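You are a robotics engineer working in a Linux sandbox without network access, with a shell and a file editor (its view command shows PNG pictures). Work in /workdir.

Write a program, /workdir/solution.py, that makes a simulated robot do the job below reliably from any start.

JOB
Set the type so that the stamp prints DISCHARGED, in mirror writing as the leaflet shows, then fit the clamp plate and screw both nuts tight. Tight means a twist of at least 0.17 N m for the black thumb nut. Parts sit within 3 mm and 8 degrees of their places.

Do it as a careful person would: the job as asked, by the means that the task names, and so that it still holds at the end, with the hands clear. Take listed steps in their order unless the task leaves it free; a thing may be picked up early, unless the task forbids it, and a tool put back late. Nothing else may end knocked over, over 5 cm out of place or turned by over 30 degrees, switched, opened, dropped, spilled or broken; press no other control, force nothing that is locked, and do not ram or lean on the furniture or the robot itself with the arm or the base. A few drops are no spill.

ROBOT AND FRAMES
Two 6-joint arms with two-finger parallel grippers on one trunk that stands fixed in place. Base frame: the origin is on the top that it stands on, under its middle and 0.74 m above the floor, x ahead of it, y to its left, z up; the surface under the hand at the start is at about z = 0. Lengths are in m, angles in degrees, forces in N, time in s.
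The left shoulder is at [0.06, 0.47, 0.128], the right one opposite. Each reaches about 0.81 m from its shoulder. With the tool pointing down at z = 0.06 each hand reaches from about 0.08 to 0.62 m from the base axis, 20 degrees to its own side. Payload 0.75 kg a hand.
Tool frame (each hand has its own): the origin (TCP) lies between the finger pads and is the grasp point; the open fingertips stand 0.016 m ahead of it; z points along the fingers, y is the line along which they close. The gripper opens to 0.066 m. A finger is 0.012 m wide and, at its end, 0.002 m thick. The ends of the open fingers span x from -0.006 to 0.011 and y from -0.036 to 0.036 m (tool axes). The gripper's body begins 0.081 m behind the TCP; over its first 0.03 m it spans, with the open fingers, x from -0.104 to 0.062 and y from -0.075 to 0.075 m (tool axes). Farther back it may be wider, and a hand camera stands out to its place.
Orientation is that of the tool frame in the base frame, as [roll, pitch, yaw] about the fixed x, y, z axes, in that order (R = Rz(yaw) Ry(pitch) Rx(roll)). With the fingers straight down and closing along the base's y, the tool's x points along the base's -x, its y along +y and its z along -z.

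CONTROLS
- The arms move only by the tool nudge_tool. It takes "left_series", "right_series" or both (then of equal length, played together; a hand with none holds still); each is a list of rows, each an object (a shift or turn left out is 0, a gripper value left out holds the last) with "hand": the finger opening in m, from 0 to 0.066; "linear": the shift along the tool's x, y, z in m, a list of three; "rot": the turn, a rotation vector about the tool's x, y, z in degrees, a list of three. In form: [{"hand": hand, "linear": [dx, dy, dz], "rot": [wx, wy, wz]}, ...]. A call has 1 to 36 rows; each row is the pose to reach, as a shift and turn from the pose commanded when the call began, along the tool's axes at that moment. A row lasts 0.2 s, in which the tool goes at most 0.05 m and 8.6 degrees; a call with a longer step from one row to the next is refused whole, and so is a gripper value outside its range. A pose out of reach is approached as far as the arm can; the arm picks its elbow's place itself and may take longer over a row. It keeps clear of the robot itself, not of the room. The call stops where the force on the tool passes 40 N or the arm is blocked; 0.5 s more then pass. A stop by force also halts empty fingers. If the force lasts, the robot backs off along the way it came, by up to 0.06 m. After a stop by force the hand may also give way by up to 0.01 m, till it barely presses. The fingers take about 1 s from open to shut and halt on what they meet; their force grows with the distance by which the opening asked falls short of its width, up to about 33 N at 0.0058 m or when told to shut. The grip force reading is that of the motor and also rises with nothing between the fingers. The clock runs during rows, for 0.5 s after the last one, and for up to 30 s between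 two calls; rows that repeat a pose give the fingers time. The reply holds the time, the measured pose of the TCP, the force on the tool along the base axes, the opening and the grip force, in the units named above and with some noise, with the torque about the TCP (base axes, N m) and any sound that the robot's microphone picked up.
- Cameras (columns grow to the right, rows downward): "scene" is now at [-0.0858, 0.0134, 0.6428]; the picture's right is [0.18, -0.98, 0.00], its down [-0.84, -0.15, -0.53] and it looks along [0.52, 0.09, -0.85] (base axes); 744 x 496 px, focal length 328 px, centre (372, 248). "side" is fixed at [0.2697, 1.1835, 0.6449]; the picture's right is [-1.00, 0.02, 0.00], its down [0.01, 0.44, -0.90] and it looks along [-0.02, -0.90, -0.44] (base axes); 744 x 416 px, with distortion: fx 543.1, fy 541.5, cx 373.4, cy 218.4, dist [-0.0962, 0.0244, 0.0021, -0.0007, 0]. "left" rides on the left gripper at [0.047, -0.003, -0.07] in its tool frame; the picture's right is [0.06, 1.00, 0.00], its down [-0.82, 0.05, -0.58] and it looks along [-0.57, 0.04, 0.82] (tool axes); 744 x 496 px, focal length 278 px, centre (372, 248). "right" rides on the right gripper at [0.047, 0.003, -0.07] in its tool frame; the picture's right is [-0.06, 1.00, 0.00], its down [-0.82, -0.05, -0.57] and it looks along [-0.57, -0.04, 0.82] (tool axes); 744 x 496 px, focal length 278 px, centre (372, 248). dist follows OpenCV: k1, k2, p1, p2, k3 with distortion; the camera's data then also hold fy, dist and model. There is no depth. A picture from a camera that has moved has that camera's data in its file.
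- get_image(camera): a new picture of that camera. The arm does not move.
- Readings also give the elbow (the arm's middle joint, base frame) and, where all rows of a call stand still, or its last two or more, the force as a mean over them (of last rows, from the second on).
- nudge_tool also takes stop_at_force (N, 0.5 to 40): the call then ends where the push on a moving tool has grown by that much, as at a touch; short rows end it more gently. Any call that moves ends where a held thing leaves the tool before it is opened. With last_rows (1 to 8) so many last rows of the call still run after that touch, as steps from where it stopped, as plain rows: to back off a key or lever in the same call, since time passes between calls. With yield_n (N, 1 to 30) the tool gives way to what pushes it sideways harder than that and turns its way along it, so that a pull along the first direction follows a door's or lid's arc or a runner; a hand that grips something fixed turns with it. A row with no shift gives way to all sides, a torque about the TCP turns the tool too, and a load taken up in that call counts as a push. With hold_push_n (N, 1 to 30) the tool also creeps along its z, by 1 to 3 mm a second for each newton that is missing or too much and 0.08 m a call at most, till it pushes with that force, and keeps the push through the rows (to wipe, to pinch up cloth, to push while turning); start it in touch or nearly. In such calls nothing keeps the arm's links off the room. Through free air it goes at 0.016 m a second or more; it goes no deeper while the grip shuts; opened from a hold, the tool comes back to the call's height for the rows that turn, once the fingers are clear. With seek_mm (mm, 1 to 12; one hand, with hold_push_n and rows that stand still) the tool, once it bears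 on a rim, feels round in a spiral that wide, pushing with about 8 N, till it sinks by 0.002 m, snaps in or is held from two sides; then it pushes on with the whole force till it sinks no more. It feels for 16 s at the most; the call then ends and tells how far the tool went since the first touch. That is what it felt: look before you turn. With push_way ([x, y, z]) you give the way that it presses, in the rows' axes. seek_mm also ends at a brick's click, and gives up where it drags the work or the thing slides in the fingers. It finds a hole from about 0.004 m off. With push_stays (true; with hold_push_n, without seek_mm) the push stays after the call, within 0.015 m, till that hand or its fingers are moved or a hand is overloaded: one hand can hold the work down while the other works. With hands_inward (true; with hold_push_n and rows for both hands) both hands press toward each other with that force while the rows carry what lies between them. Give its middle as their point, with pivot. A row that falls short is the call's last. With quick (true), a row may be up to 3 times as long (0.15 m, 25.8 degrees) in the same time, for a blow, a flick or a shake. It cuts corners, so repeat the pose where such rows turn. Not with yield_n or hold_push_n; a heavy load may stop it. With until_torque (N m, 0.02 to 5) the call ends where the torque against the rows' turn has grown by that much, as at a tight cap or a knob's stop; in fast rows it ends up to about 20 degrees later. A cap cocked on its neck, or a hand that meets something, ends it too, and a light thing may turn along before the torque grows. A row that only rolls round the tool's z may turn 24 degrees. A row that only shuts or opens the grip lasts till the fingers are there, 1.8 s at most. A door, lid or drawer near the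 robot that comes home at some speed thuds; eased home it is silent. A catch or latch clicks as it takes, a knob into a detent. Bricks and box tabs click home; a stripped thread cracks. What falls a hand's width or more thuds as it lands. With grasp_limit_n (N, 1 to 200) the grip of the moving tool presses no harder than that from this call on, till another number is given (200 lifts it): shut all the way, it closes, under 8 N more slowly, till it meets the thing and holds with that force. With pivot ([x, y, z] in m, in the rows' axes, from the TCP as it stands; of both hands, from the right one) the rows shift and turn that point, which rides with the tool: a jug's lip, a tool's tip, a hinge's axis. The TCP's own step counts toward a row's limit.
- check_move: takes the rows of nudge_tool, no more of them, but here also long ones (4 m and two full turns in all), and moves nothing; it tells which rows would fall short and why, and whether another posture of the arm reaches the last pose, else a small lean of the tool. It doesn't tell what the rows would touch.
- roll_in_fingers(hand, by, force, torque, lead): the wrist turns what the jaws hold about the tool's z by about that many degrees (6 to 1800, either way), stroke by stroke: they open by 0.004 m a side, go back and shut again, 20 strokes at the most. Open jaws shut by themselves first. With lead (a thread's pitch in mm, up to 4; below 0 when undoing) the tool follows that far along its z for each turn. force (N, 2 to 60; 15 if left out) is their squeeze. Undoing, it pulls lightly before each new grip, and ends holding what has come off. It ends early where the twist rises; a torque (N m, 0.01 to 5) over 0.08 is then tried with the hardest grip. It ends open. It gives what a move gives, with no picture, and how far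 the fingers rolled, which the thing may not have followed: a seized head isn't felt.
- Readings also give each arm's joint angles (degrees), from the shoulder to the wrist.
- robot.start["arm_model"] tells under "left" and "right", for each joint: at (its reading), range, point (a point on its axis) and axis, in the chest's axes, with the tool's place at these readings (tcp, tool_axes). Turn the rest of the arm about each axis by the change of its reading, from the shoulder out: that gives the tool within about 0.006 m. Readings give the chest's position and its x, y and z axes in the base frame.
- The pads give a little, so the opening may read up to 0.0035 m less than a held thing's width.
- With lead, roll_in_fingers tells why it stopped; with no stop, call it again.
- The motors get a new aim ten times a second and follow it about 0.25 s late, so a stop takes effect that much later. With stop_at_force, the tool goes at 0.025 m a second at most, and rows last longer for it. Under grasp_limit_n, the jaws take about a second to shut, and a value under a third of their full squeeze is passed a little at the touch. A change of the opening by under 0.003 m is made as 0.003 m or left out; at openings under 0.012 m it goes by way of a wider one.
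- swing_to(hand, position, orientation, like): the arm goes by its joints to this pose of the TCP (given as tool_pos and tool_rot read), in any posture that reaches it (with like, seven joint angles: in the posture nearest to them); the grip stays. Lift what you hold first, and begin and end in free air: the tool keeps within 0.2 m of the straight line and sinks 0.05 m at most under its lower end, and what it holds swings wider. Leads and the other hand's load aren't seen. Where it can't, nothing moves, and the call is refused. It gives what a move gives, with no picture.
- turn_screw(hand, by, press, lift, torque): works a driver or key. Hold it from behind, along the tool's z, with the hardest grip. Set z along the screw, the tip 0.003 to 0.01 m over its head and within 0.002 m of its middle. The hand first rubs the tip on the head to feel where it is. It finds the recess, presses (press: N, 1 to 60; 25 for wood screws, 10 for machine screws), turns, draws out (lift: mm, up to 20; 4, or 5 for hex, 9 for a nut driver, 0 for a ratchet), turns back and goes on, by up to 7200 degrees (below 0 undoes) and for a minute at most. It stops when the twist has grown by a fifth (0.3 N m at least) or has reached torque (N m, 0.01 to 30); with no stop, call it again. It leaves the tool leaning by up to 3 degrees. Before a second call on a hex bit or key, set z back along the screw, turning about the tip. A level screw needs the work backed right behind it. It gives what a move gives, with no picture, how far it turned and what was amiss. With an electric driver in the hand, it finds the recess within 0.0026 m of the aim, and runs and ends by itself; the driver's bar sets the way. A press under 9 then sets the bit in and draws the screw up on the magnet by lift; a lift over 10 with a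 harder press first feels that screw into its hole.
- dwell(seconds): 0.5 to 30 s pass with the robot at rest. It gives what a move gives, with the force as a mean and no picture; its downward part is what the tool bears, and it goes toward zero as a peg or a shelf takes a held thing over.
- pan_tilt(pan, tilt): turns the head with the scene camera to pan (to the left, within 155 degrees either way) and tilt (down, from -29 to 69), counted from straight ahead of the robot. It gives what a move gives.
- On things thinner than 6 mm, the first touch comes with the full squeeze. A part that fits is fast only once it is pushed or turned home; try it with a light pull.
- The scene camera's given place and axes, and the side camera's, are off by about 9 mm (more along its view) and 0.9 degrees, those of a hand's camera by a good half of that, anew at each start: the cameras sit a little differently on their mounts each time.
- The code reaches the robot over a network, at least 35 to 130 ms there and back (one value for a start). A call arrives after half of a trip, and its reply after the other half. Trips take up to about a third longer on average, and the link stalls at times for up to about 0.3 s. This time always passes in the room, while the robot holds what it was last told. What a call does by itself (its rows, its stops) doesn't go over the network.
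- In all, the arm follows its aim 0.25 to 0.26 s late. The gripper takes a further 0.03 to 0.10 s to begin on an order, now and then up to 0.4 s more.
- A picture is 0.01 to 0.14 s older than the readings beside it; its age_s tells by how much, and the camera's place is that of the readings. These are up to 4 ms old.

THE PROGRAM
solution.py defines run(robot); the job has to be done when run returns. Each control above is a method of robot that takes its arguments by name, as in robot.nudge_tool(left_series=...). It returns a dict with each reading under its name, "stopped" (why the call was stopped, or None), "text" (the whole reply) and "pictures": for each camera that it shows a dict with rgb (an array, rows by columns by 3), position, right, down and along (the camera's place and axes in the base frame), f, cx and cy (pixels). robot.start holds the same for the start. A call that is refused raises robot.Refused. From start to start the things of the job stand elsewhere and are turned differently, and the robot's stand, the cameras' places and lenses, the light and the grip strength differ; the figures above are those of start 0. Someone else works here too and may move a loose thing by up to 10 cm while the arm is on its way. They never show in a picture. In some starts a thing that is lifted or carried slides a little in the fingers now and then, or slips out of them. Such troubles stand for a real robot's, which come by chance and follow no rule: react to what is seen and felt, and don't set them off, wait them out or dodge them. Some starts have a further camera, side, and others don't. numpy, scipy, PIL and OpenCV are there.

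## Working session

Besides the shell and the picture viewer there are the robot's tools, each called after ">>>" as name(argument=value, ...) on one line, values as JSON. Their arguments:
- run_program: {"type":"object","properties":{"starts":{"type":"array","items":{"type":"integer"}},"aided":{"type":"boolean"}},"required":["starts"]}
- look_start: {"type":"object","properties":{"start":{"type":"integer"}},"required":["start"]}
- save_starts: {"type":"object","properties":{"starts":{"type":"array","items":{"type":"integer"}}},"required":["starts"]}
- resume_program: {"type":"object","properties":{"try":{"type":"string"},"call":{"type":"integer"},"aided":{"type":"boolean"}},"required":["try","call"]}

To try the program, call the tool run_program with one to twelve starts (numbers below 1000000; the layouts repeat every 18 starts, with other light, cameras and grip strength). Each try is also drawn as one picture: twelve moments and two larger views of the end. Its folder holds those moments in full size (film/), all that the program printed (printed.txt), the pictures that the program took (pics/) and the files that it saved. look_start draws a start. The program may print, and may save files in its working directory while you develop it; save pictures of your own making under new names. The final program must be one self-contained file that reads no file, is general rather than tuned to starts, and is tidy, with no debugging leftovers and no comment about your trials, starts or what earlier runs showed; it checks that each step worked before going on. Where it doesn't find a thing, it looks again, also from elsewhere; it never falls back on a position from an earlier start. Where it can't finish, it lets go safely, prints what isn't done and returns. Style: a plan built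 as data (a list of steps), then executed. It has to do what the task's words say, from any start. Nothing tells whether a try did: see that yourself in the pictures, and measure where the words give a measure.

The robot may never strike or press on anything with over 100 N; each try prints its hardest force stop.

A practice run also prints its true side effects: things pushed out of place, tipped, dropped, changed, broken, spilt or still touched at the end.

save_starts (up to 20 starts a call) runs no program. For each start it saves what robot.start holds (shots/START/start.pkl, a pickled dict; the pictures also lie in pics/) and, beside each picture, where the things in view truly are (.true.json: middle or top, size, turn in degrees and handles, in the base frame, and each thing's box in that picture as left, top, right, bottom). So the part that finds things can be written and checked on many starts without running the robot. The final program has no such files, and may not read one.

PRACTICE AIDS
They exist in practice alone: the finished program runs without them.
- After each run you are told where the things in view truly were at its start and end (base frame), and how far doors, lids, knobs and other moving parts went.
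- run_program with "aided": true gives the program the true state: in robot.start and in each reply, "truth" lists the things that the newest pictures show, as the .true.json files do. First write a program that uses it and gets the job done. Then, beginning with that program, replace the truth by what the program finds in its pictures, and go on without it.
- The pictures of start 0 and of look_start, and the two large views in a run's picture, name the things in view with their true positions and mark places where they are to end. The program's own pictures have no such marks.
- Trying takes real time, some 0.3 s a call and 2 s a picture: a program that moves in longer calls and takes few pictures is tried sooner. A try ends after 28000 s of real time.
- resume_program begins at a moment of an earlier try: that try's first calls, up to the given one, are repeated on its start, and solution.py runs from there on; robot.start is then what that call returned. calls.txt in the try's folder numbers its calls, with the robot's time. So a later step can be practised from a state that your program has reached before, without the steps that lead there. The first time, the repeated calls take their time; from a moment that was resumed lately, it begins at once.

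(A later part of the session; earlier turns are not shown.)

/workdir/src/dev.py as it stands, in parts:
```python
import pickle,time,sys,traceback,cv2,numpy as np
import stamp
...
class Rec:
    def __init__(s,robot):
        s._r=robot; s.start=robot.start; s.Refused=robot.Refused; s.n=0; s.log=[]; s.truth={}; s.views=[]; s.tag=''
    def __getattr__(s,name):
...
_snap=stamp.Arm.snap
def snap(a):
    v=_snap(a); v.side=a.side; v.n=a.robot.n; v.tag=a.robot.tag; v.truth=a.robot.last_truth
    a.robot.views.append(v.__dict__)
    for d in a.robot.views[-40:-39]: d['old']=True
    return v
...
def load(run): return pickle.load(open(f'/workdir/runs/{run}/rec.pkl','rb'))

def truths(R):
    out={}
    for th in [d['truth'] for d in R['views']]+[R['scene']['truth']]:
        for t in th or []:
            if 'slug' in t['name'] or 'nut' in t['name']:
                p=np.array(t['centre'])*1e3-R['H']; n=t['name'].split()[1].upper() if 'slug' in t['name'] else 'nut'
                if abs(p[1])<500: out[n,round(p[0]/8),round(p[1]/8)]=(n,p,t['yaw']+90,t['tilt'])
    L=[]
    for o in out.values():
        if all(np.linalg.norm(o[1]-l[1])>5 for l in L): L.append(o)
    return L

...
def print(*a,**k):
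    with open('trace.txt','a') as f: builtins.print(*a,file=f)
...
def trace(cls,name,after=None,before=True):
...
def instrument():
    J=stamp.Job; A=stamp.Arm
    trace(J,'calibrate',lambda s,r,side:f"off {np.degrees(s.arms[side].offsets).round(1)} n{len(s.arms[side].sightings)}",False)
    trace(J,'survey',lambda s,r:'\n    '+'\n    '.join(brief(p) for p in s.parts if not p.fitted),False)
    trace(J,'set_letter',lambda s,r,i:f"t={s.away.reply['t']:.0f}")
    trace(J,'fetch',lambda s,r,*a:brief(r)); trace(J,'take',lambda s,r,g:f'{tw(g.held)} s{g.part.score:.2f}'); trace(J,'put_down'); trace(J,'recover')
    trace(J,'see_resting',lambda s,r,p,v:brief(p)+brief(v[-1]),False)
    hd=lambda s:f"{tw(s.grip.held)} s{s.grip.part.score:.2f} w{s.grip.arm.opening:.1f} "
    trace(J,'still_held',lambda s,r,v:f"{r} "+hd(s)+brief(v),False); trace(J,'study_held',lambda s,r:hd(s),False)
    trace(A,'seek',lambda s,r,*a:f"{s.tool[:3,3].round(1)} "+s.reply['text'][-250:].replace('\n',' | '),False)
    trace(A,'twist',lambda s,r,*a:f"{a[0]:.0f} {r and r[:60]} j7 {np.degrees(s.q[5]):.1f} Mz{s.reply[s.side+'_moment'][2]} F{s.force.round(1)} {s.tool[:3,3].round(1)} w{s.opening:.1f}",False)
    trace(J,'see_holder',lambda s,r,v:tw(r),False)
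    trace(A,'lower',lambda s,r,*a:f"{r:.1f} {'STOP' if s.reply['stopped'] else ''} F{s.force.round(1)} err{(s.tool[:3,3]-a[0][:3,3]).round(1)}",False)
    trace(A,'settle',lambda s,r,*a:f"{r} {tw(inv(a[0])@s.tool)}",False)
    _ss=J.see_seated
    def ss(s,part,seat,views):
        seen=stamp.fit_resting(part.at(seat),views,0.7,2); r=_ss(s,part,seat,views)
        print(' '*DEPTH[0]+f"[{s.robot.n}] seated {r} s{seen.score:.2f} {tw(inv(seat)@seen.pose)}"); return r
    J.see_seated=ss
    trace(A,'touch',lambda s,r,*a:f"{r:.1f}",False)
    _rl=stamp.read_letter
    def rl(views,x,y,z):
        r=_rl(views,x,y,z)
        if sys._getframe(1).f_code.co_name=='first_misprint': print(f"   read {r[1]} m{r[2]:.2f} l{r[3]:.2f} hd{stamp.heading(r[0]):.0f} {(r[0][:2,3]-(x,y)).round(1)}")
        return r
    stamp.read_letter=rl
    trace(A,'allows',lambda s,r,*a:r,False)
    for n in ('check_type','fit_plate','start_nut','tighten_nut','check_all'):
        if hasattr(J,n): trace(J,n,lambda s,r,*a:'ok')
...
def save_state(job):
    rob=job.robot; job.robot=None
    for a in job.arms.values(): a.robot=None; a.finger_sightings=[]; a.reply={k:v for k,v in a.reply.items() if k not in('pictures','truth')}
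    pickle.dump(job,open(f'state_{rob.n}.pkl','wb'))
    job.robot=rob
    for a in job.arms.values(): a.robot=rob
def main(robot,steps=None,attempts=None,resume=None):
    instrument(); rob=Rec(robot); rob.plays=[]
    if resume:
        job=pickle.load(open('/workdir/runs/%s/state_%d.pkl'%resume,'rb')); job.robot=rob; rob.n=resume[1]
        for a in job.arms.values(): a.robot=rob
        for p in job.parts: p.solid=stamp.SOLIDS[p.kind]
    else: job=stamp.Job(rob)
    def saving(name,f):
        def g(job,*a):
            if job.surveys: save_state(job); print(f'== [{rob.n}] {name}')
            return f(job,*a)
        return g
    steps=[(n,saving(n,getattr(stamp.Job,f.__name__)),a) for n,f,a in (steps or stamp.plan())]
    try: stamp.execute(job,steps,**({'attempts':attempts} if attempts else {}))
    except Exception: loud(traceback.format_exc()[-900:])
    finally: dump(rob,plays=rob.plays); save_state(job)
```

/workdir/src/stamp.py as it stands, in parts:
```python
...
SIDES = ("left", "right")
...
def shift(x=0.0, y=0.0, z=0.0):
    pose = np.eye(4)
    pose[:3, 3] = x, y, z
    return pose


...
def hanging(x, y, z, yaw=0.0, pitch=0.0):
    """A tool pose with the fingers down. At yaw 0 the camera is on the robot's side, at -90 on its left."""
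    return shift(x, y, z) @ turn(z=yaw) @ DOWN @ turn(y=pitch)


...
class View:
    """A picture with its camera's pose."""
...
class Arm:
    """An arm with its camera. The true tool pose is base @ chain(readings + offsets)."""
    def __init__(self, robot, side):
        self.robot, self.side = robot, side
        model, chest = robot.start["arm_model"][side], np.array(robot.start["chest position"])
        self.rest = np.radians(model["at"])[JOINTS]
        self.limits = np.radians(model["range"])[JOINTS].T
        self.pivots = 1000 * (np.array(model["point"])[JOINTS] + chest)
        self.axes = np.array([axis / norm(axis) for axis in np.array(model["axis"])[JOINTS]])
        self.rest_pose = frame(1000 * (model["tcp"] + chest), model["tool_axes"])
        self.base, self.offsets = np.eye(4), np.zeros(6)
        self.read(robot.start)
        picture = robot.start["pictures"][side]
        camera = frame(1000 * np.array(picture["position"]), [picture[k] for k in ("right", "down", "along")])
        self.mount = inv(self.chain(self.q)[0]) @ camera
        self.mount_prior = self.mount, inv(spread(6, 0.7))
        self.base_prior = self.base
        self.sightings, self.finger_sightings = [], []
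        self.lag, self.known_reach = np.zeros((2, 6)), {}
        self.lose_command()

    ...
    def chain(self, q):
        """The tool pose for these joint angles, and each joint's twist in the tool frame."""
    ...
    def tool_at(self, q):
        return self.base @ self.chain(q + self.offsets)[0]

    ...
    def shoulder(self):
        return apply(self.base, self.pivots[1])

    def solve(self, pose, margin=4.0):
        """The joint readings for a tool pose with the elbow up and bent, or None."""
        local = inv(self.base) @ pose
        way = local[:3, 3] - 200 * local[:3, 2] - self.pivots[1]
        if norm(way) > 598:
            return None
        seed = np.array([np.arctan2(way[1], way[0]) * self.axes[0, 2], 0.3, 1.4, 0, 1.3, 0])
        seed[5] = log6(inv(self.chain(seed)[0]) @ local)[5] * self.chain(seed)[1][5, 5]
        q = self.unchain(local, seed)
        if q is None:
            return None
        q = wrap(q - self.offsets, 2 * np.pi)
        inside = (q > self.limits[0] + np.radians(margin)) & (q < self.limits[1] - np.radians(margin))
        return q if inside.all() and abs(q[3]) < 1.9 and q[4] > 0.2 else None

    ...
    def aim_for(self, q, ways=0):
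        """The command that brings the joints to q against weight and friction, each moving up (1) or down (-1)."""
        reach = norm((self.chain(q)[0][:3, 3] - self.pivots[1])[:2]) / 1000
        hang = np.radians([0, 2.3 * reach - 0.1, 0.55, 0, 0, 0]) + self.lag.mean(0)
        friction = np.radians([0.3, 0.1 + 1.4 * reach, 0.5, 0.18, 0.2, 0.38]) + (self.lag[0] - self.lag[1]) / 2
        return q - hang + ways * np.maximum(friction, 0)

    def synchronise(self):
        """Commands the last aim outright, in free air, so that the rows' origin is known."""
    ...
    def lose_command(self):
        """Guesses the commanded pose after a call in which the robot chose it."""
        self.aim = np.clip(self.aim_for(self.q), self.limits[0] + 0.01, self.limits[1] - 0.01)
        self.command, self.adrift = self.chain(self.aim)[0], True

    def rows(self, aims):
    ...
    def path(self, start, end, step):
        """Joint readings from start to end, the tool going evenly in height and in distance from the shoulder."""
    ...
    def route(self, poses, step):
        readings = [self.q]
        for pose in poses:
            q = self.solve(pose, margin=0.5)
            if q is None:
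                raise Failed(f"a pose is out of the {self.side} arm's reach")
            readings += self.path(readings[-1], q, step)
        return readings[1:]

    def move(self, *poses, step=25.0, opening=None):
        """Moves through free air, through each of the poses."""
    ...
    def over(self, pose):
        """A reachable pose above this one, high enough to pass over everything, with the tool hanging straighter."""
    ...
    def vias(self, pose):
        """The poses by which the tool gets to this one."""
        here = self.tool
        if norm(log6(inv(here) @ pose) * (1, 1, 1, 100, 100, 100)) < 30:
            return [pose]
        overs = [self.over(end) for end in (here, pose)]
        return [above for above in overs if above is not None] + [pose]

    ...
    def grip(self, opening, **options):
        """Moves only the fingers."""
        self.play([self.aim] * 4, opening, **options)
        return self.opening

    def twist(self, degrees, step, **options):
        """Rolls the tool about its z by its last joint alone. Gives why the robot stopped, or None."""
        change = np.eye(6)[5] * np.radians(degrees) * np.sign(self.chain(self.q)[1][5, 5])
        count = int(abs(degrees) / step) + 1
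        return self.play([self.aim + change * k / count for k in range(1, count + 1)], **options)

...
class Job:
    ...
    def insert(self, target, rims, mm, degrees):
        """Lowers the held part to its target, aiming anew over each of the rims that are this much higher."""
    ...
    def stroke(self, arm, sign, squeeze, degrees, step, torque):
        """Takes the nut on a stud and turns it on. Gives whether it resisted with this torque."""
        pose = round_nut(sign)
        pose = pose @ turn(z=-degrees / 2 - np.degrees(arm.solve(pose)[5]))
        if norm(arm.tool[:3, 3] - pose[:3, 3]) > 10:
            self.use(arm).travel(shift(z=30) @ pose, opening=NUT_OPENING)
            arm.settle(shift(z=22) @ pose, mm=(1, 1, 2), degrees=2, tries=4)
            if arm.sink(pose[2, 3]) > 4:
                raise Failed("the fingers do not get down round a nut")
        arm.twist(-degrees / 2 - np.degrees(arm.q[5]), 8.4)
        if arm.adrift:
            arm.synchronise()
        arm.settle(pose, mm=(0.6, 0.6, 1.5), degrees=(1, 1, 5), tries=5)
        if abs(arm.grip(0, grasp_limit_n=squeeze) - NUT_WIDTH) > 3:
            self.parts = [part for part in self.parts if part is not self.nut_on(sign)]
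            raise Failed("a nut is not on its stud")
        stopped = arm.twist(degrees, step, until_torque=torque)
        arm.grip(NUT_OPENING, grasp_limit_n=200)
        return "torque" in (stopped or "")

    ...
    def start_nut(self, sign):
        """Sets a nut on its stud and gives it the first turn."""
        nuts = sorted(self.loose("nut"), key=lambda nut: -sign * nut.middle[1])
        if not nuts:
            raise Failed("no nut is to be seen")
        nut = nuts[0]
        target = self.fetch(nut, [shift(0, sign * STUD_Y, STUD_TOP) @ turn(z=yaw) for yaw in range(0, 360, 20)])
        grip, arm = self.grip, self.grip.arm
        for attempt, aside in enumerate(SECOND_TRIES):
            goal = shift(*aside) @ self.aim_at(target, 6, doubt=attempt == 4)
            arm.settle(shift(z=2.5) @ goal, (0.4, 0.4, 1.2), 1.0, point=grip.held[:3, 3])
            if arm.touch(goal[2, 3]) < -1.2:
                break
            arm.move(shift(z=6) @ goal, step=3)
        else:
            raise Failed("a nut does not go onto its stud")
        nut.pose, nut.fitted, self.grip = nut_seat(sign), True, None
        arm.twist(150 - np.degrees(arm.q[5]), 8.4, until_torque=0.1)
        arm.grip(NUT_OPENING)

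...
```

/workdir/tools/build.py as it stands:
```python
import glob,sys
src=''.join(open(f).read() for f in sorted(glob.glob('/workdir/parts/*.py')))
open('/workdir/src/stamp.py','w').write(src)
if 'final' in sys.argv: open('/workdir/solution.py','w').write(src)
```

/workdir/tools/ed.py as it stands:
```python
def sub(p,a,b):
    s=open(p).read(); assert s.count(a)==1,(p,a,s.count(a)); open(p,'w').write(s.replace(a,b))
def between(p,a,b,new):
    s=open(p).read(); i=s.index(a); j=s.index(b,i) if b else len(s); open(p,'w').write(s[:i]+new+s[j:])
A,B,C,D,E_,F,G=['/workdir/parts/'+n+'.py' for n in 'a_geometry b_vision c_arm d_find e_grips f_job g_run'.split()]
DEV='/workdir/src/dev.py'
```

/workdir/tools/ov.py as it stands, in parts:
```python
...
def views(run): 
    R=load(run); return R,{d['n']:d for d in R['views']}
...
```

>>> run_program(starts=[0,1,3,4,9,13])

```text
start 0: the program did not end by itself; ended at 218 s after 132 calls; force stops 0; side effects: none; picture: runs/019_start0/film.png
truly, at the start (base frame, m): letter d slug middle [0.355, -0.239, 0.025], turned 127.0 degrees; letter i slug middle [0.2, 0.381, 0.006], turned -85.0 degrees; letter s slug middle [0.183, -0.283, 0.025], turned -138.0 degrees; letter c slug middle [0.404, 0.284, 0.025], turned 98.0 degrees; letter h slug middle [0.345, 0.239, 0.025], turned 152.0 degrees; letter a slug middle [0.279, -0.251, 0.025], turned -109.0 degrees; letter r slug middle [0.404, 0.333, 0.025], turned -109.0 degrees; letter g slug middle [0.205, 0.008, 0.025], turned 62.0 degrees; letter e slug middle [0.352, 0.288, 0.025], turned -56.0 degrees; letter d slug middle [0.415, -0.291, 0.025], turned 41.0 degrees; brass clamp plate middle [0.395, 0.025, 0.021], turned -90.0 degrees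; black thumb nut middle [0.292, 0.167, 0.016], turned -3.0 degrees; black thumb nut middle [0.247, -0.114, 0.016], turned -168.0 degrees; stamp holder middle [0.285, 0.025, 0.053], turned -90.0 degrees; letter n slug middle [0.33, -0.155, 0.025], turned -90.0 degrees; stamp board middle [0.305, 0.025, 0.032], turned -90.0 degrees
truly, at the end (base frame, m): letter d slug middle [0.285, -0.035, 0.087], turned -90.0 degrees; letter i slug middle [0.2, 0.381, 0.006], turned -85.0 degrees; letter s slug middle [0.183, -0.283, 0.025], turned -138.0 degrees; letter c slug middle [0.404, 0.284, 0.025], turned 98.0 degrees; letter h slug middle [0.345, 0.239, 0.025], turned 152.0 degrees; letter a slug middle [0.279, -0.251, 0.025], turned -109.0 degrees; letter r slug middle [0.404, 0.333, 0.025], turned -109.0 degrees; letter g slug middle [0.205, 0.008, 0.025], turned 62.0 degrees; letter e slug middle [0.352, 0.288, 0.025], turned -56.0 degrees; letter d slug middle [0.415, -0.291, 0.025], turned 41.0 degrees; brass clamp plate middle [0.395, 0.025, 0.021], turned -90.0 degrees; black thumb nut middle [0.292, 0.167, 0.016], turned -3.0 degrees; black thumb nut middle [0.247, -0.114, 0.016], turned -168.0 degrees; letter n slug middle [0.33, -0.155, 0.025], turned -90.0 degrees; stamp holder middle [0.285, 0.025, 0.053], turned -90.0 degrees; letter t slug middle [0.23, 0.205, 0.025], turned -90.0 degrees
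set letter 2, I: there is no way to take a slug

start 1: the program ran to its end; ended at 1484 s after 740 calls; force stops 0; side effects: none; picture: runs/019_start1/film.png
truly, at the start (base frame, m): letter d slug middle [0.337, -0.27, 0.025], turned 136.0 degrees; letter i slug middle [0.209, 0.335, 0.01], turned -7.0 degrees; letter s slug middle [0.337, -0.323, 0.025], turned -105.0 degrees; letter c slug middle [0.141, 0.343, 0.006], turned -130.0 degrees; letter h slug middle [0.226, 0.122, 0.025], turned -45.0 degrees; letter a slug middle [0.423, -0.285, 0.006], turned 170.0 degrees; letter r slug middle [0.335, 0.229, 0.025], turned 125.0 degrees; letter g slug middle [0.187, -0.006, 0.025], turned 87.0 degrees; letter e slug middle [0.335, 0.303, 0.025], turned -85.0 degrees; letter d slug middle [0.354, -0.35, 0.025], turned 98.0 degrees; brass clamp plate middle [0.345, -0.025, 0.021], turned -90.0 degrees; black thumb nut middle [0.347, 0.118, 0.016], turned -168.0 degrees; black thumb nut middle [0.287, -0.12, 0.016], turned 48.0 degrees; stamp holder middle [0.235, -0.025, 0.053], turned -90.0 degrees; letter n slug middle [0.28, -0.205, 0.025], turned -90.0 degrees; stamp leaflet middle [0.495, -0.025, 0.133], turned -90.0 degrees
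truly, at the end (base frame, m): letter d slug middle [0.235, -0.085, 0.087], turned -90.0 degrees; letter i slug middle [0.235, -0.072, 0.087], turned -90.0 degrees; letter s slug middle [0.235, -0.058, 0.087], turned 90.0 degrees; letter c slug middle [0.235, -0.045, 0.087], turned -90.0 degrees; letter h slug middle [0.235, -0.031, 0.087], turned -89.0 degrees; letter a slug middle [0.235, -0.018, 0.087], turned -90.0 degrees; letter r slug middle [0.235, -0.004, 0.087], turned -90.0 degrees; letter g slug middle [0.235, 0.009, 0.087], turned -90.0 degrees; letter e slug middle [0.235, 0.023, 0.087], turned -90.0 degrees; letter d slug middle [0.235, 0.036, 0.087], turned -90.0 degrees; brass clamp plate middle [0.235, -0.024, 0.084], turned -90.0 degrees; black thumb nut middle [0.235, 0.073, 0.098], turned -48.0 degrees; black thumb nut middle [0.235, -0.123, 0.093], turned 81.0 degrees; stamp holder middle [0.235, -0.025, 0.053], turned -90.0 degrees; letter t slug middle [0.18, 0.155, 0.025], turned -90.0 degrees; stamp board middle [0.255, -0.025, 0.032], turned -90.0 degrees
tighten the left nut: row 1 steps farther than a row can; nothing moved
tighten the left nut: a pose is out of the left arm's reach
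tighten the left nut: a pose is out of the left arm's reach
tighten the left nut: a pose is out of the left arm's reach
let go: a pose is out of the left arm's reach
let go: a pose is out of the left arm's reach
let go: a pose is out of the left arm's reach
Not done: tighten the left nut; take the hands clear

start 3: the program ran to its end; ended at 1155 s after 542 calls; force stops 0; side effects: none; picture: runs/019_start3/film.png
truly, at the start (base frame, m): letter d slug middle [0.333, -0.331, 0.025], turned 39.0 degrees; letter i slug middle [0.332, 0.241, 0.025], turned -12.0 degrees; letter s slug middle [0.381, -0.321, 0.025], turned 125.0 degrees; letter c slug middle [0.344, 0.299, 0.025], turned 40.0 degrees; letter h slug middle [0.313, 0.119, 0.025], turned 76.0 degrees; letter a slug middle [0.364, -0.255, 0.025], turned -145.0 degrees; letter r slug middle [0.246, 0.265, 0.025], turned -70.0 degrees; letter g slug middle [0.29, -0.053, 0.025], turned -17.0 degrees; letter e slug middle [0.21, 0.294, 0.025], turned 50.0 degrees; letter d slug middle [0.317, -0.269, 0.025], turned -91.0 degrees; brass clamp plate middle [0.345, -0.025, 0.021], turned -90.0 degrees; black thumb nut middle [0.169, 0.036, 0.016], turned 69.0 degrees; black thumb nut middle [0.321, -0.171, 0.016], turned 142.0 degrees; stamp holder middle [0.235, -0.025, 0.053], turned -90.0 degrees; letter n slug middle [0.28, -0.205, 0.025], turned -90.0 degrees; stamp board middle [0.255, -0.025, 0.032], turned -90.0 degrees
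truly, at the end (base frame, m): letter d slug middle [0.235, -0.086, 0.087], turned -90.0 degrees; letter i slug middle [0.235, -0.072, 0.087], turned -90.0 degrees; letter s slug middle [0.235, -0.059, 0.087], turned 90.0 degrees; letter c slug middle [0.235, -0.045, 0.087], turned -90.0 degrees; letter h slug middle [0.235, -0.032, 0.087], turned -90.0 degrees; letter a slug middle [0.235, -0.018, 0.087], turned -90.0 degrees; letter r slug middle [0.235, -0.005, 0.087], turned -90.0 degrees; letter g slug middle [0.235, 0.009, 0.087], turned -90.0 degrees; letter e slug middle [0.234, 0.022, 0.087], turned -90.0 degrees; letter d slug middle [0.234, 0.036, 0.087], turned -90.0 degrees; brass clamp plate middle [0.235, -0.024, 0.084], turned -90.0 degrees; black thumb nut middle [0.235, 0.073, 0.098], turned -168.0 degrees; black thumb nut middle [0.235, -0.123, 0.093], turned 174.0 degrees; stamp holder middle [0.235, -0.025, 0.053], turned -90.0 degrees; letter t slug middle [0.18, 0.155, 0.025], turned -90.0 degrees; stamp board middle [0.255, -0.025, 0.032], turned -90.0 degrees
tighten the left nut: row 1 steps farther than a row can; nothing moved
tighten the left nut: a pose is out of the left arm's reach
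tighten the left nut: a pose is out of the left arm's reach
tighten the left nut: a pose is out of the left arm's reach
let go: a pose is out of the left arm's reach
let go: a pose is out of the left arm's reach
let go: a pose is out of the left arm's reach
Not done: tighten the left nut; take the hands clear

start 4: the program did not end by itself; ended at 358 s after 196 calls; force stops 0; side effects: none; picture: runs/019_start4/film.png
truly, at the start (base frame, m): letter d slug middle [0.432, -0.203, 0.025], turned -160.0 degrees; letter i slug middle [0.459, 0.329, 0.025], turned 18.0 degrees; letter s slug middle [0.436, -0.29, 0.01], turned -173.0 degrees; letter c slug middle [0.251, 0.403, 0.025], turned 135.0 degrees; letter h slug middle [0.449, 0.209, 0.025], turned 116.0 degrees; letter a slug middle [0.408, -0.148, 0.025], turned -80.0 degrees; letter r slug middle [0.524, 0.349, 0.006], turned -84.0 degrees; letter g slug middle [0.42, -0.074, 0.025], turned 52.0 degrees; letter e slug middle [0.337, 0.347, 0.025], turned 147.0 degrees; letter d slug middle [0.198, -0.288, 0.006], turned 96.0 degrees; brass clamp plate middle [0.445, 0.075, 0.021], turned -90.0 degrees; black thumb nut middle [0.39, -0.003, 0.016], turned -96.0 degrees; black thumb nut middle [0.337, -0.108, 0.016], turned -112.0 degrees; stamp holder middle [0.335, 0.075, 0.053], turned -90.0 degrees; letter t slug middle [0.28, 0.255, 0.025], turned -90.0 degrees; letter n slug middle [0.38, -0.105, 0.025], turned -90.0 degrees
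truly, at the end (base frame, m): letter d slug middle [0.335, 0.015, 0.087], turned -90.0 degrees; letter i slug middle [0.335, 0.028, 0.087], turned -90.0 degrees; letter c slug middle [0.251, 0.403, 0.025], turned 135.0 degrees; letter h slug middle [0.449, 0.209, 0.025], turned 116.0 degrees; letter a slug middle [0.408, -0.148, 0.025], turned -80.0 degrees; letter r slug middle [0.46, 0.346, 0.025], turned -90.0 degrees; letter g slug middle [0.42, -0.074, 0.025], turned 52.0 degrees; letter e slug middle [0.337, 0.347, 0.025], turned 147.0 degrees; letter d slug middle [0.325, -0.195, 0.025], turned -60.0 degrees; brass clamp plate middle [0.445, 0.075, 0.021], turned -90.0 degrees; black thumb nut middle [0.39, -0.003, 0.016], turned -96.0 degrees; black thumb nut middle [0.337, -0.108, 0.016], turned -112.0 degrees; letter n slug middle [0.38, -0.105, 0.025], turned -90.0 degrees; stamp holder middle [0.335, 0.075, 0.053], turned -90.0 degrees; stamp board middle [0.355, 0.075, 0.032], turned -90.0 degrees; letter t slug middle [0.28, 0.255, 0.025], turned -90.0 degrees

start 9: the simulator could not run this start; take another

start 13: the simulator could not run this start; take another
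```

```bash
cd /workdir; ls -la runs/019_start0 runs/019_start4 runs/019_start9 2>&1 | head -40; cat runs/019_start0/printed.txt | tail; tail -30 runs/019_start0/trace.txt | cut -c1-200; echo; tail -12 runs/019_start4/trace.txt | cut -c1-200; tail -5 runs/019_start4/calls.txt | cut -c1-200; free -m
```

```text
runs/019_start0:
total 1692
drwxr-xr-x  4 agent agent    4096 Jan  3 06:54 .
drwxr-xr-x 38 agent agent    4096 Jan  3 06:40 ..
-rw-r--r--  1 agent agent    2833 Jan  1  1970 calls.txt
drwxr-xr-x  2 agent agent    4096 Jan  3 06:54 film
-rw-r--r--  1 agent agent 1547567 Jan  1  1970 film.png
drwxr-xr-x  2 agent agent    4096 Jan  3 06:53 pics
-rw-r--r--  1 agent agent      48 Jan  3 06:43 printed.txt
-rw-r--r--  1 agent agent     110 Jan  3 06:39 solution.py
-rw-r--r--  1 agent agent   71917 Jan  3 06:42 state_52.pkl
-rw-r--r--  1 agent agent   75412 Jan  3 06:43 state_79.pkl
-rw-r--r--  1 agent agent    2891 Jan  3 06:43 trace.txt

runs/019_start4:
total 1824
drwxr-xr-x  4 agent agent    4096 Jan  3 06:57 .
drwxr-xr-x 38 agent agent    4096 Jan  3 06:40 ..
-rw-r--r--  1 agent agent    4274 Jan  1  1970 calls.txt
drwxr-xr-x  2 agent agent    4096 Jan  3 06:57 film
-rw-r--r--  1 agent agent 1594455 Jan  1  1970 film.png
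drwxr-xr-x  2 agent agent    4096 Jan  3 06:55 pics
-rw-r--r--  1 agent agent       0 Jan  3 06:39 printed.txt
-rw-r--r--  1 agent agent     110 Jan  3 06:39 solution.py
-rw-r--r--  1 agent agent   79325 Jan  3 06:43 state_116.pkl
-rw-r--r--  1 agent agent   71905 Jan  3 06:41 state_52.pkl
-rw-r--r--  1 agent agent   75797 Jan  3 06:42 state_76.pkl
-rw-r--r--  1 agent agent    6845 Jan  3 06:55 trace.txt

runs/019_start9:
total 632
drwxr-xr-x  4 agent agent  4096 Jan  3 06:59 .
drwxr-xr-x 38 agent agent  4096 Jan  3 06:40 ..
drwxr-xr-x  2 agent agent 20480 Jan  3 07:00 .link
drwxr-xr-x  2 agent agent  4096 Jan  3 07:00 pics
-rw-r--r--  1 agent agent     0 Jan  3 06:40 printed.txt
-rw-r--r--  1 agent agent   110 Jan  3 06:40 solution.py
-rw-r--r--  1 agent agent 79345 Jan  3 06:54 state_122.pkl
-rw-r--r--  1 agent agent 83156 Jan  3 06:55 state_160.pkl
-rw-r--r--  1 agent agent 86665 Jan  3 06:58 state_189.pkl
set letter 2, I: there is no way to take a slug
[79] set_letter -> t=169
== [79] set letter 2, I
[79] set_letter 1
 [79] fetch <slug None [-85.8 355.4   5.5] hd-175 ln90 s0.75> []
  [82] allows -> False
  [83] allows -> False
  [84] allows -> False
  [85] allows -> False
  [86] allows -> False
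  [87] allows -> False
  [88] allows -> False
  [89] allows -> False
  [90] allows -> False
  [91] allows -> False
  [92] allows -> False
  [93] allows -> False
  [94] allows -> False
  [95] allows -> False
  [96] allows -> False
  [97] allows -> False
  [98] allows -> False
  [99] allows -> False
  [100] allows -> False
  [101] allows -> False
  [102] allows -> False
  [103] allows -> False
  [104] allows -> False
  [105] allows -> False
!! set letter 2, I: there is no way to take a slug
[105] recover 

  [174] take <grip right ax0 op26 <slug None [ -10.7 -270.4   15.6] hd-0 ln90 s0.75> held [ 16.7   0.   22.7 -92.9 -92.9  50.3]>
   [177] see_resting -> <slug None [ -10.7 -270.8   15.6] hd-0 ln90 s0.81><view n177 s0.77>
   [179] see_resting -> <slug None [ -10.6 -270.7   15.7] hd-0 ln90 s0.78><view n179 s0.78>
   [180] settle -> True [-0.3  0.2  1.1  0.1 -0.1 -0.2]
   [181] lower -> -1.1  F[-0.5 -0.5  2.8] err[ 0.8 -0.  -1.1]
   [181] settle -> True [-0.6  0.8  0.9 -0.1 -0.1  0. ]
  [184] take -> [ 17.   -0.   22.  -93.1 -93.   50.1] s0.64
  [184] put_down P[ -10. -270.   10.]h30l0
   [187] still_held -> True [ 17.1  -0.   22.2 -93.2 -93.1  50.1] s0.56 w14.9 <view n187 s0.74>
   [189] still_held -> True [ 16.9  -0.   22.4 -93.3 -93.2  50. ] s0.54 w14.9 <view n189 s0.63>
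    [190] lower -> 1.4  F[-2.3 -0.7  7.9] err[-0.6  0.5  1.4]
   [190] touch -> 0.4
192 347.3 s nudge_tool
193 347.6 s get_image
194 356.0 s nudge_tool
195 357.5 s nudge_tool
196 357.9 s get_image
               total        used        free      shared  buff/cache   available
Mem:            3984         336        3542          13         327        3648
Swap:              0           0           0
```

```bash
cd /workdir && sed -n '/check the type/,$p' runs/019_start1/trace.txt | cut -c1-170 | grep -v "^    <" | head -150
```

```text
== [538] check the type
[538] check_type 
 [538] set_letter 0
 [538] set_letter -> t=1022
 [538] set_letter 1
 [538] set_letter -> t=1022
 [538] set_letter 2
 [538] set_letter -> t=1022
 [538] set_letter 3
 [538] set_letter -> t=1022
 [538] set_letter 4
 [538] set_letter -> t=1022
 [538] set_letter 5
 [538] set_letter -> t=1022
 [538] set_letter 6
 [538] set_letter -> t=1022
 [538] set_letter 7
 [538] set_letter -> t=1022
 [538] set_letter 8
 [538] set_letter -> t=1022
 [538] set_letter 9
 [538] set_letter -> t=1022
   read D m0.93 l0.08 hd0 [0. 0.]
   read I m0.83 l0.10 hd0 [0. 0.]
   read S m0.87 l0.11 hd0 [ 0.  -0.5]
   read C m0.74 l0.11 hd0 [ 0.  -0.5]
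   read H m0.92 l0.11 hd0 [ 0.  -0.5]
   read A m0.70 l0.09 hd0 [0. 0.]
   read R m0.86 l0.12 hd0 [ 0.  -0.5]
   read G m0.61 l0.05 hd0 [ 0.  -0.5]
   read E m0.84 l0.17 hd0 [ 0. -1.]
   read D m0.95 l0.15 hd0 [0. 0.]
   read G m0.74 l0.08 hd0 [ 0.  -0.5]
[553] check_type -> ok
== [553] fit the clamp plate
[553] fit_plate 
 [553] fetch <plate None [110.1  -0.1  20.1] hd0 ln0 s0.63> [P[ 0.   0.  81.2]h0l0 P[ 0.   0.  81.2]h180l0]
  [555] allows -> True
  [556] allows -> True
  [556] take <grip right ax0 op48 <plate None [110.1  -0.1  20.1] hd0 ln0 s0.63> held [  3.5  -0.   12.  127.3 127.3   0. ]>
   [560] see_resting -> <plate None [110.5  -0.2  20. ] hd0 ln0 s0.68><view n560 s0.71>
   [562] see_resting -> <plate None [110.4  -0.   20.1] hd0 ln0 s0.67><view n562 s0.71>
   [564] settle -> True [-0.8  0.   0.7 -0.4 -0.   0. ]
   [565] lower -> -0.9  F[ 0.4 -0.1  0.4] err[-0.5  0.1 -0.9]
   [565] settle -> True [ 0.1 -0.5  0.9  0.  -0.1 -0.1]
  [568] take -> [   2.5    0.1   10.1 -126.4 -127.2    0.6] s0.67
 [568] fetch -> P[ 0.   0.  81.2]h0l0
 [571] still_held -> True [   2.5    0.1   10.  -126.4 -127.2    0.4] s0.67 w37.6 <view n571 s0.77>
 [573] still_held -> True [   2.5    0.1   10.  -126.4 -127.1    0.4] s0.61 w37.6 <view n573 s0.77>
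 [573] see_holder -> [0. 0. 0. 0. 0. 0.]
 [581] settle -> False [-0.4 -0.6  2.1  0.4 -0.1  0. ]
 [582] lower -> -0.3  F[ 1.3 -0.2 -1.7] err[-0.1 -0.3 -0.3]
 [589] settle -> True [-0.  -0.1  0.1  0.2  0.1  0. ]
 [590] lower -> 2.6  F[-0.1 -2.6  7.3] err[-0.2 -0.4  2.6]
 [593] still_held -> True [   2.6    0.1   10.  -126.4 -127.1    0.1] s0.63 w37.6 <view n593 s0.78>
 [593] see_holder -> [0. 0. 0. 0. 0. 0.]
 [595] settle -> True [-0.1  0.1  0.   0.  -0.1  0. ]
 [596] lower -> -0.3  F[ 1.   0.  -1.3] err[-0.4  0.5 -0.3]
 [604] settle -> False [ 0.6  0.2  0.2 -0.2  0.7  0. ]
 [605] lower -> 2.9  F[0.1 0.2 8.7] err[-0.  -0.3  2.9]
 [606] seek -> [-0.2 -3.4 90.6] position: [-0.0001, -0.0, 0.128] | chest axes: [[1.0, 0.0, 0.0], [0.0, 1.0, 0.0], [0.0, 0.0, 1.0]] | head pan, tilt: [0.0, 58.0] | stopped
 [607] lower -> 0.5  F[ 0.3 -0.2  3.5] err[0.  0.  0.5]
 [611] seated True s0.63 [-0.5  0.3 -0.5  0.4  0.1  0.3]
[611] fit_plate -> ok
== [611] start the right nut
[611] start_nut -1
 [611] fetch <nut None [ 52.3 -94.9  16.4] hd-0 ln0 s0.71> [P[  0. -98.  95.]h0l0 P[  0. -98.  95.]h20l0 P[  0. -98.  95.]h40l0 P[  0. -98.  95.]h60l0 P[  0. -98.  95.]h8
  [612] allows -> True
  [613] allows -> True
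  [613] take <grip right ax0 op34.0 <nut None [ 52.3 -94.9  16.4] hd-0 ln0 s0.71> held [ -0.    0.   18.7   0.  179.9  -0.3]>
   [616] see_resting -> <nut None [ 52.3 -94.8  16.5] hd-0 ln0 s0.54><view n616 s0.82>
   [618] see_resting -> <nut None [ 52.3 -94.6  16.6] hd0 ln0 s0.41><view n618 s0.81>
   [620] settle -> True [ 0.3  0.2  0.1  0.3 -0.2  0. ]
   [621] lower -> 0.9  F[-0.3  0.6  1.4] err[0.2 0.2 0.9]
   [621] settle -> True [-0.2  0.2 -0.9 -0.2 -0.1 -0. ]
  [624] take -> [  0.9   0.   19.6  -0.2 179.6   0.1] s0.46
 [624] fetch -> P[  0. -98.  95.]h40l0
 [627] still_held -> True [  0.8   0.   19.6  -0.2 179.6   0.1] s0.33 w23.2 <view n627 s0.77>
 [629] still_held -> True [  0.8   0.   19.6  -0.2 179.6   0.1] s0.33 w23.2 <view n629 s0.78>
 [629] see_holder -> [-0.2  0.   0.  -0.  -0.   0. ]
 [637] settle -> False [ 0.4 -0.  -0.3  0.2  0.9 -0.1]
  [638] lower -> 2.0  F[-0.3 -0.5  0.1] err[0.2 1.4 2. ]
 [638] touch -> 1.0
 [641] still_held -> True [  0.7   0.   19.6  -0.2 179.6   0.1] s0.33 w23.2 <view n641 s0.78>
 [641] see_holder -> [-0.2 -0.  -0.  -0.  -0.   0. ]
 [648] settle -> True [-0.2 -0.1  0.5  0.3  0.8  0. ]
  [649] lower -> -1.1  F[ 0.4 -0.6  3.7] err[ 0.1  0.2 -1.1]
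  [650] lower -> 0.3  F[ 0.8  2.9 -1.1] err[0.  0.1 0.3]
  [651] lower -> 1.8  F[-0.5 -0.8  2.6] err[-0.   0.1  1.8]
 [651] touch -> -2.2
 [652] twist -> 130 None j7 149.5 Mz0.02 F[-1.6 -2.9  2.9] [  0.4 -97.8 112.1] w23.2
[653] start_nut -> ok
== [653] tighten the right nut
[653] tighten_nut -1
 [654] twist -> -300 None j7 -149.4 Mz-0.06 F[-0.5 -1.3  0.9] [  0.8 -97.4 109.8] w34.2
 [657] settle -> True [-0.4  0.3 -0.2  0.1 -0.3 -0.1]
 [659] twist -> 300 None j7 149.8 Mz0.04 F[0.1 0.7 0.1] [  0.6 -98.2 105.3] w23.2
 [661] twist -> -300 None j7 -149.1 Mz-0.04 F[ 0.9  1.1 -0.1] [  0.8 -98.1 105.3] w34.6
 [663] settle -> True [ 0.5 -0.3 -0.   0.5  0.1  0. ]
 [665] twist -> 300 None j7 149.3 Mz0.03 F[ 0.6  0.8 -0.1] [  0.5 -97.8 104.9] w23.6
 [667] twist -> -299 None j7 -149.5 Mz-0.03 F[-0.9  0.1 -0.7] [ -0.5 -98.9 105. ] w33.4
 [668] settle -> True [ 0.2 -0.5  0.5  0.6  0.  -0.4]
 [670] twist -> 300 None j7 148.4 Mz0.04 F[0.8 0.4 0.5] [  0.6 -97.7 104.5] w23.6
 [672] twist -> -299 None j7 -149.2 Mz-0.05 F[ 0.6  0.2 -0.9] [  0.  -97.9 104.7] w33.8
 [672] settle -> True [ 0.1 -0.1  0.6  0.7 -0.   1.3]
 [674] twist -> 300 None j7 149.9 Mz0.05 F[1.3 0.5 0.3] [ -0.1 -98.1 104.4] w23.6
 [676] twist -> -300 None j7 -149.6 Mz-0.05 F[-0.3  0.1 -0.4] [ -0.4 -98.5 104.3] w34.6
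 [676] settle -> True [-0.6  0.2  1.   0.6 -0.2  0.8]
 [678] twist -> 300 None j7 149.6 Mz0.04 F[-0.1 -0.7  0.3] [  0.7 -98.5 104.2] w23.9
 [680] twist -> -300 None j7 -149.0 Mz-0.01 F[ 0.4  0.  -0.5] [  0.2 -98.2 104.2] w33.8
 [680] settle -> True [ 0.1  0.3  1.1  0.6 -0.   1.4]
 [682] twist -> 300 None j7 150.1 Mz0.06 F[0.5 1.2 0.1] [  0.6 -98.2 104.1] w23.6
 [684] twist -> -300 None j7 -149.4 Mz0.0 F[-0.3 -1.6 -1.4] [  0.  -98.6 104.1] w34.6
 [684] settle -> True [-0.3  0.5  1.2  0.6 -0.1  1.1]
 [686] twist -> 300 stopped in row 29 (right hand): the torque grew by the amoun j7 84.8 Mz-0.1 F[ 1.2  0.2 -0.2] [  0.8 -98.5 104.3] w23.6
 [688] twist -> -120 None j7 -34.7 Mz0.01 F[0.4 0.9 0.4] [  1.2 -98.8 104.3] w34.6
 [691] settle -> True [-0.5  0.5  0.3  0.1 -0.5 -0. ]
 [693] twist -> 70 stopped in row 16 (right hand): the torque grew by the amoun j7 -6.6 Mz-0.07 F[-0.4 -0.  -0.2] [ -0.  -97.9 105.2] w22.8
 [695] twist -> -2 None j7 -8.7 Mz-0.04 F[-0.1 -0.4  0.4] [ -0.1 -98.  105.2] w33.8
 [697] settle -> True [-0.2  0.2  0.   0.  -0.6  0. ]
 [699] twist -> 18 stopped in row 4 (right hand): the torque grew by the amount j7 -7.6 Mz-0.24 F[1.1 0.  1.2] [ -0.2 -97.4 105.2] w22.8
 [703] seated True s0.55 [-0.1  0.4  0.1  0.   0.   0. ]
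[703] tighten_nut -> ok
== [703] start the left nut
[703] start_nut 1
 [703] fetch <nut None [112.3 143.2  16.3] hd0 ln0 s0.63> [P[ 0. 98. 95.]h0l0 P[ 0. 98. 95.]h20l0 P[ 0. 98. 95.]h40l0 P[ 0. 98. 95.]h60l0 P[ 0. 98. 95.]h80l0 P[ 0. 98. 95
  [705] allows -> True
  [706] allows -> True
  [706] take <grip left ax0 op34.0 <nut None [112.3 143.2  16.3] hd0 ln0 s0.63> held [ -0.   -0.   18.7  -0.  179.7   0.1]>
   [709] see_resting -> <nut None [112.5 143.   16.4] hd0 ln0 s0.62><view n709 s0.80>
   [711] see_resting -> <nut None [112.4 142.9  16.5] hd0 ln1 s0.59><view n711 s0.76>
   [711] settle -> True [-0.8 -0.7 -1.   0.4  0.1  0.1]
   [712] lower -> 0.8  F[-0.2 -0.6  0.9] err[ 0.  -0.4  0.8]
   [712] settle -> True [-0.  -0.4 -0.8  0.2  0.2 -0.2]
  [715] take -> [ -0.6   0.1  19.   -0.5 179.3  -0.3] s0.40
 [715] fetch -> P[ 0. 98. 95.]h-100l0
 [718] still_held -> True [ -0.4   0.1  19.1  -0.5 179.4  -0.3] s0.34 w22.8 <view n718 s0.70>
 [720] still_held -> True [ -0.5   0.2  19.1  -0.5 179.4  -0.4] s0.34 w22.8 <view n720 s0.66>
 [720] see_holder -> [0. 0. 0. 0. 0. 0.]
 [728] settle -> True [-0.2 -0.3  0.3  0.2  0.1 -0. ]
  [729] lower -> -0.1  F[ 1.2 -0.7  1. ] err[ 0.2 -0.1 -0.1]
  [730] lower -> 0.1  F[-0.3  0.3  7.6] err[ 0.2 -0.2  0.1]
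 [730] touch -> -2.4
 [731] twist -> 183 None j7 -174.7 Mz0.05 F[ 0.5  0.1 -2.5] [ -0.1  98.1 111.1] w22.8
[732] start_nut -> ok
== [732] tighten the left nut
[732] tighten_nut 1
 [733] twist -> 25 None j7 -175.3 Mz-0.02 F[ 0.8 -0.3  0.3] [ -0.8  98.  111.2] w33.8
!! tighten the left nut: row 1 steps farther than a row can; nothing moved
[734] recover 
```

```bash
cd /workdir && ls runs/019_start1/pics | head -8; ls runs/019_start1/pics | wc -l; du -sh runs/019_start1/pics; grep get_image runs/019_start1/calls.txt | head -4; python - <<'EOF'
import sys; sys.path[:0]=['/workdir/tools','/workdir/src']
from dev import *
from builtins import print
R=load('019_start1')
print([d['n'] for d in R['views']][:6],len(R['views']))
d=R['views'][0]; im=cv2.imdecode(d['rgb'],-1)
import glob
for f in sorted(glob.glob('runs/019_start1/pics/*left.png'))[:3]:
    p=cv2.imread(f)[...,::-1]; print(f,p.shape,np.abs(p.astype(int)-im).max())
import collections
print(collections.Counter(l[1] for l in R['log']))
for l in R['log']:
    if l[1]=='check_move' and 'every row is in reach' not in l[3]['text']: print(l[0],l[3]['text'][:400])
EOF
```

```text
000_left.json
000_left.png
000_right.json
000_right.png
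000_scene.json
000_scene.png
000_side.json
000_side.png
322
77M	runs/019_start1/pics
6 10.7 s get_image
8 17.8 s get_image
10 20.6 s get_image
12 23.6 s get_image
[8, 10, 12, 14, 16, 19] 156
runs/019_start1/pics/000_left.png (496, 744, 3) 239
runs/019_start1/pics/011_left.png (496, 744, 3) 0
runs/019_start1/pics/013_left.png (496, 744, 3) 255
Counter({'nudge_tool': 487, 'get_image': 157, 'check_move': 48, 'swing_to': 46, 'pan_tilt': 1})
78 left hand would fall short: row 21 (row 21: the arm would meet the robot's body; short by 0.011 m and 0.0 degrees; no clear posture reaches the last pose from here; it does with the tool turned by [-3.0, 15.0, 0.0] degrees about the base axes)
79 left hand would fall short: row 21 (row 21: the arm would meet the robot's body; short by 0.021 m and 0.0 degrees; no clear posture reaches the last pose from here; it does with the tool turned by [8.0, 13.0, 0.0] degrees about the base axes)
127 left hand would fall short: row 23, 24 (row 23: the arm would meet the robot's body; short by 0.013 m and 0.0 degrees; no clear posture reaches the last pose from here; it does with the tool turned by [1.0, 12.0, -8.0] degrees about the base axes)
128 left hand would fall short: row 23, 24 (row 23: the arm would meet the robot's body; short by 0.015 m and 0.0 degrees; no clear posture reaches the last pose from here; it does with the tool turned by [12.0, 8.0, -6.0] degrees about the base axes)
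129 left hand would fall short: row 23, 24 (row 23: the arm would meet the robot's body; short by 0.013 m and 0.0 degrees; no clear posture reaches the last pose from here; it does with the tool turned by [1.0, 12.0, -8.0] degrees about the base axes)
130 left hand would fall short: row 23, 24 (row 23: the arm would meet the robot's body; short by 0.015 m and 0.0 degrees; no clear posture reaches the last pose from here; it does with the tool turned by [12.0, 8.0, -6.0] degrees about the base axes)
131 left hand would fall short: row 17 (row 17: the arm would meet the robot's body; short by 0.058 m and 1.0 degrees; no clear posture reaches the last pose from here; it does with the tool turned by [2.0, 18.0, -24.0] degrees about the base axes)
132 left hand would fall short: row 17, 18 (row 17: the arm would meet the robot's body; short by 0.003 m and 2.0 degrees; no clear posture reaches the last pose from here; it does with the tool turned by [2.0, 18.0, -24.0] degrees about the base axes)
```

```bash
cd /workdir && cat > /tmp/e7.py <<'EOF'
import sys; sys.path.insert(0,'/workdir/tools')
from ed import *
between(DEV,'def snap(a):','def truths(R)','''def meta(v):
    d={k:x for k,x in v.__dict__.items() if k not in('gradient','edge_maps','layers','rgb','free')}
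    d['free']=cv2.imencode('.png',v.free)[1]; return d
def snap(a):
    v=_snap(a); v.side=a.side; v.n=a.robot.n; v.tag=a.robot.tag; v.truth=a.robot.last_truth
    os.makedirs('views',exist_ok=True); cv2.imwrite(f'views/{v.n}.png',v.rgb,[cv2.IMWRITE_PNG_COMPRESSION,1])
    a.robot.views[v.n]=meta(v); return v
stamp.Arm.snap=snap
_place=stamp.Arm.place
def place(a,v,*x,**k):
    r=_place(a,v,*x,**k); job=a.robot.job; v.mount=a.mount
    v.grip=job.grip and (job.grip.part.kind,job.grip.part.letter,job.grip.held)
    a.robot.views[v.n]=meta(v); return r
stamp.Arm.place=place
def dump(rec,**extra):
    pickle.dump(dict(views=list(rec.views.values()),log=rec.log,**extra),open('rec.pkl','wb'))
def view_of(d):
    rgb=cv2.imdecode(d['rgb'],-1) if 'rgb' in d else cv2.imread(f"/workdir/runs/{d['run']}/views/{d['n']}.png")
    v=stamp.View(rgb,d['focal'],d['pose']); v.free=cv2.imdecode(d['free'],-1)
    for k in d:
        if k not in('rgb','free'): setattr(v,k,d[k])
    return v
def load(run):
    R=pickle.load(open(f'/workdir/runs/{run}/rec.pkl','rb'))
    for d in R['views']: d['run']=run
    return R

''')
sub(DEV,'import pickle,time','import os,resource,pickle,time')
sub(DEV,"s.views=[]","s.views={}")
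sub(DEV,"    def saving(name,f):","    rob.job=job\n    def saving(name,f):")
sub(DEV,"    finally: dump(rob,plays=rob.plays); save_state(job)","    finally: dump(rob,plays=rob.plays); save_state(job); print('cpu',round(time.process_time()),'rss',resource.getrusage(0).ru_maxrss//1024)")
sub(DEV,"trace(J,'set_letter',lambda s,r,i:f\"t={s.away.reply['t']:.0f}\")","pass")
sub(DEV,"print(f'== [{rob.n}] {name}')","print(f\"== [{rob.n}] {name} t={max(a.reply['t'] for a in job.arms.values()):.0f}\")")
# roll of the last joint, in the sense of tightening
sub(C,'''    def twist(self, degrees, step, **options):
        """Rolls the tool about its z by its last joint alone. Gives why the robot stopped, or None."""
        change = np.eye(6)[5] * np.radians(degrees) * np.sign(self.chain(self.q)[1][5, 5])
        count = int(abs(degrees) / step) + 1
        return''','''    def roll(self, q):
        """The last joint's angle in degrees, counted about the tool's z."""
        return np.degrees(q[5]) * self.handedness

    def twist(self, roll, step=8.4, **options):
        """Turns the last joint alone to this roll. Gives why the robot stopped, or None."""
        degrees = roll - self.roll(self.q)
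        change, count = np.eye(6)[5] * np.radians(degrees) * self.handedness, int(abs(degrees) / step) + 1
        return''')
sub(C,"        self.base, self.offsets = np.eye(4), np.zeros(6)\n","        self.base, self.offsets = np.eye(4), np.zeros(6)\n        self.handedness = np.sign(self.chain(self.rest)[1][5, 5])\n")
sub(C,"self.chain(seed)[1][5, 5]","self.handedness")
sub(C,"q = self.solve(pose, margin=0.5)","q = self.solve(pose, margin=-1)")
sub(C,"        return q - hang + ways * np.maximum(friction, 0)","        return np.clip(q - hang + ways * np.maximum(friction, 0), self.limits[0] + 0.01, self.limits[1] - 0.01)")
sub(C,"        self.aim = np.clip(self.aim_for(self.q), self.limits[0] + 0.01, self.limits[1] - 0.01)","        self.aim = self.aim_for(self.q)")
sub(F,"np.degrees(arm.solve(pose)[5]))","arm.roll(arm.solve(pose)))")
sub(F,"arm.twist(-degrees / 2 - np.degrees(arm.q[5]), 8.4)","arm.twist(-degrees / 2)")
sub(F,"arm.twist(degrees, step, until_torque=torque)","arm.twist(degrees / 2, step, until_torque=torque)")
sub(F,"arm.twist(150 - np.degrees(arm.q[5]), 8.4, until_torque=0.1)","arm.twist(150, until_torque=0.1)")
EOF
python /tmp/e7.py && python tools/build.py && cat > solution.py <<'EOF'
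import sys,pickle,itertools; sys.path.insert(0,'/workdir/src')
import numpy as np
from stamp import *
def run(robot):
    job=Job(robot); out=[]; rng=np.random.default_rng(int(robot.start['left_tool_pos'][0]*1e4))
    for side,sign in zip(SIDES,(1,-1)):
        arm=job.arms[side]; arm.synchronise(); arm.move(hanging(300,470*sign,280),opening=66)
    while len(out)<330:
        arm=job.arms[SIDES[rng.integers(2)]]; sign=np.sign(arm.shoulder[1])
        if len(out)%3:
            r=rng.uniform(120,250); b=rng.uniform(-110,0)*sign; xy=arm.shoulder[:2]+r*np.array([np.cos(np.radians(b)),np.sin(np.radians(b))])
        else:
            r=rng.uniform(70,220); b=rng.uniform(-30,90)*sign; xy=r*np.array([np.cos(np.radians(b)),np.sin(np.radians(b))])
        p=hanging(*xy,rng.uniform(15,35),rng.uniform(0,360),rng.choice([0,0,20,-20,33,-52,-40]))
        if arm.solve(p) is None or arm.solve(shift(z=55)@p) is None or arm.over(p) is None: continue
        rd=arm.route(arm.vias(shift(z=55)@p)+[p],40); rd=rd[::-1-len(rd)//30][::-1]
        t=robot.check_move(**{f"{arm.side}_series":arm.rows(rd)})['text']
        out.append((arm.side,p,arm.solve(p),t,[arm.tool_at(q) for q in rd]))
    pickle.dump(out,open('probe.pkl','wb'))
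EOF
```

```text
(no output)
```

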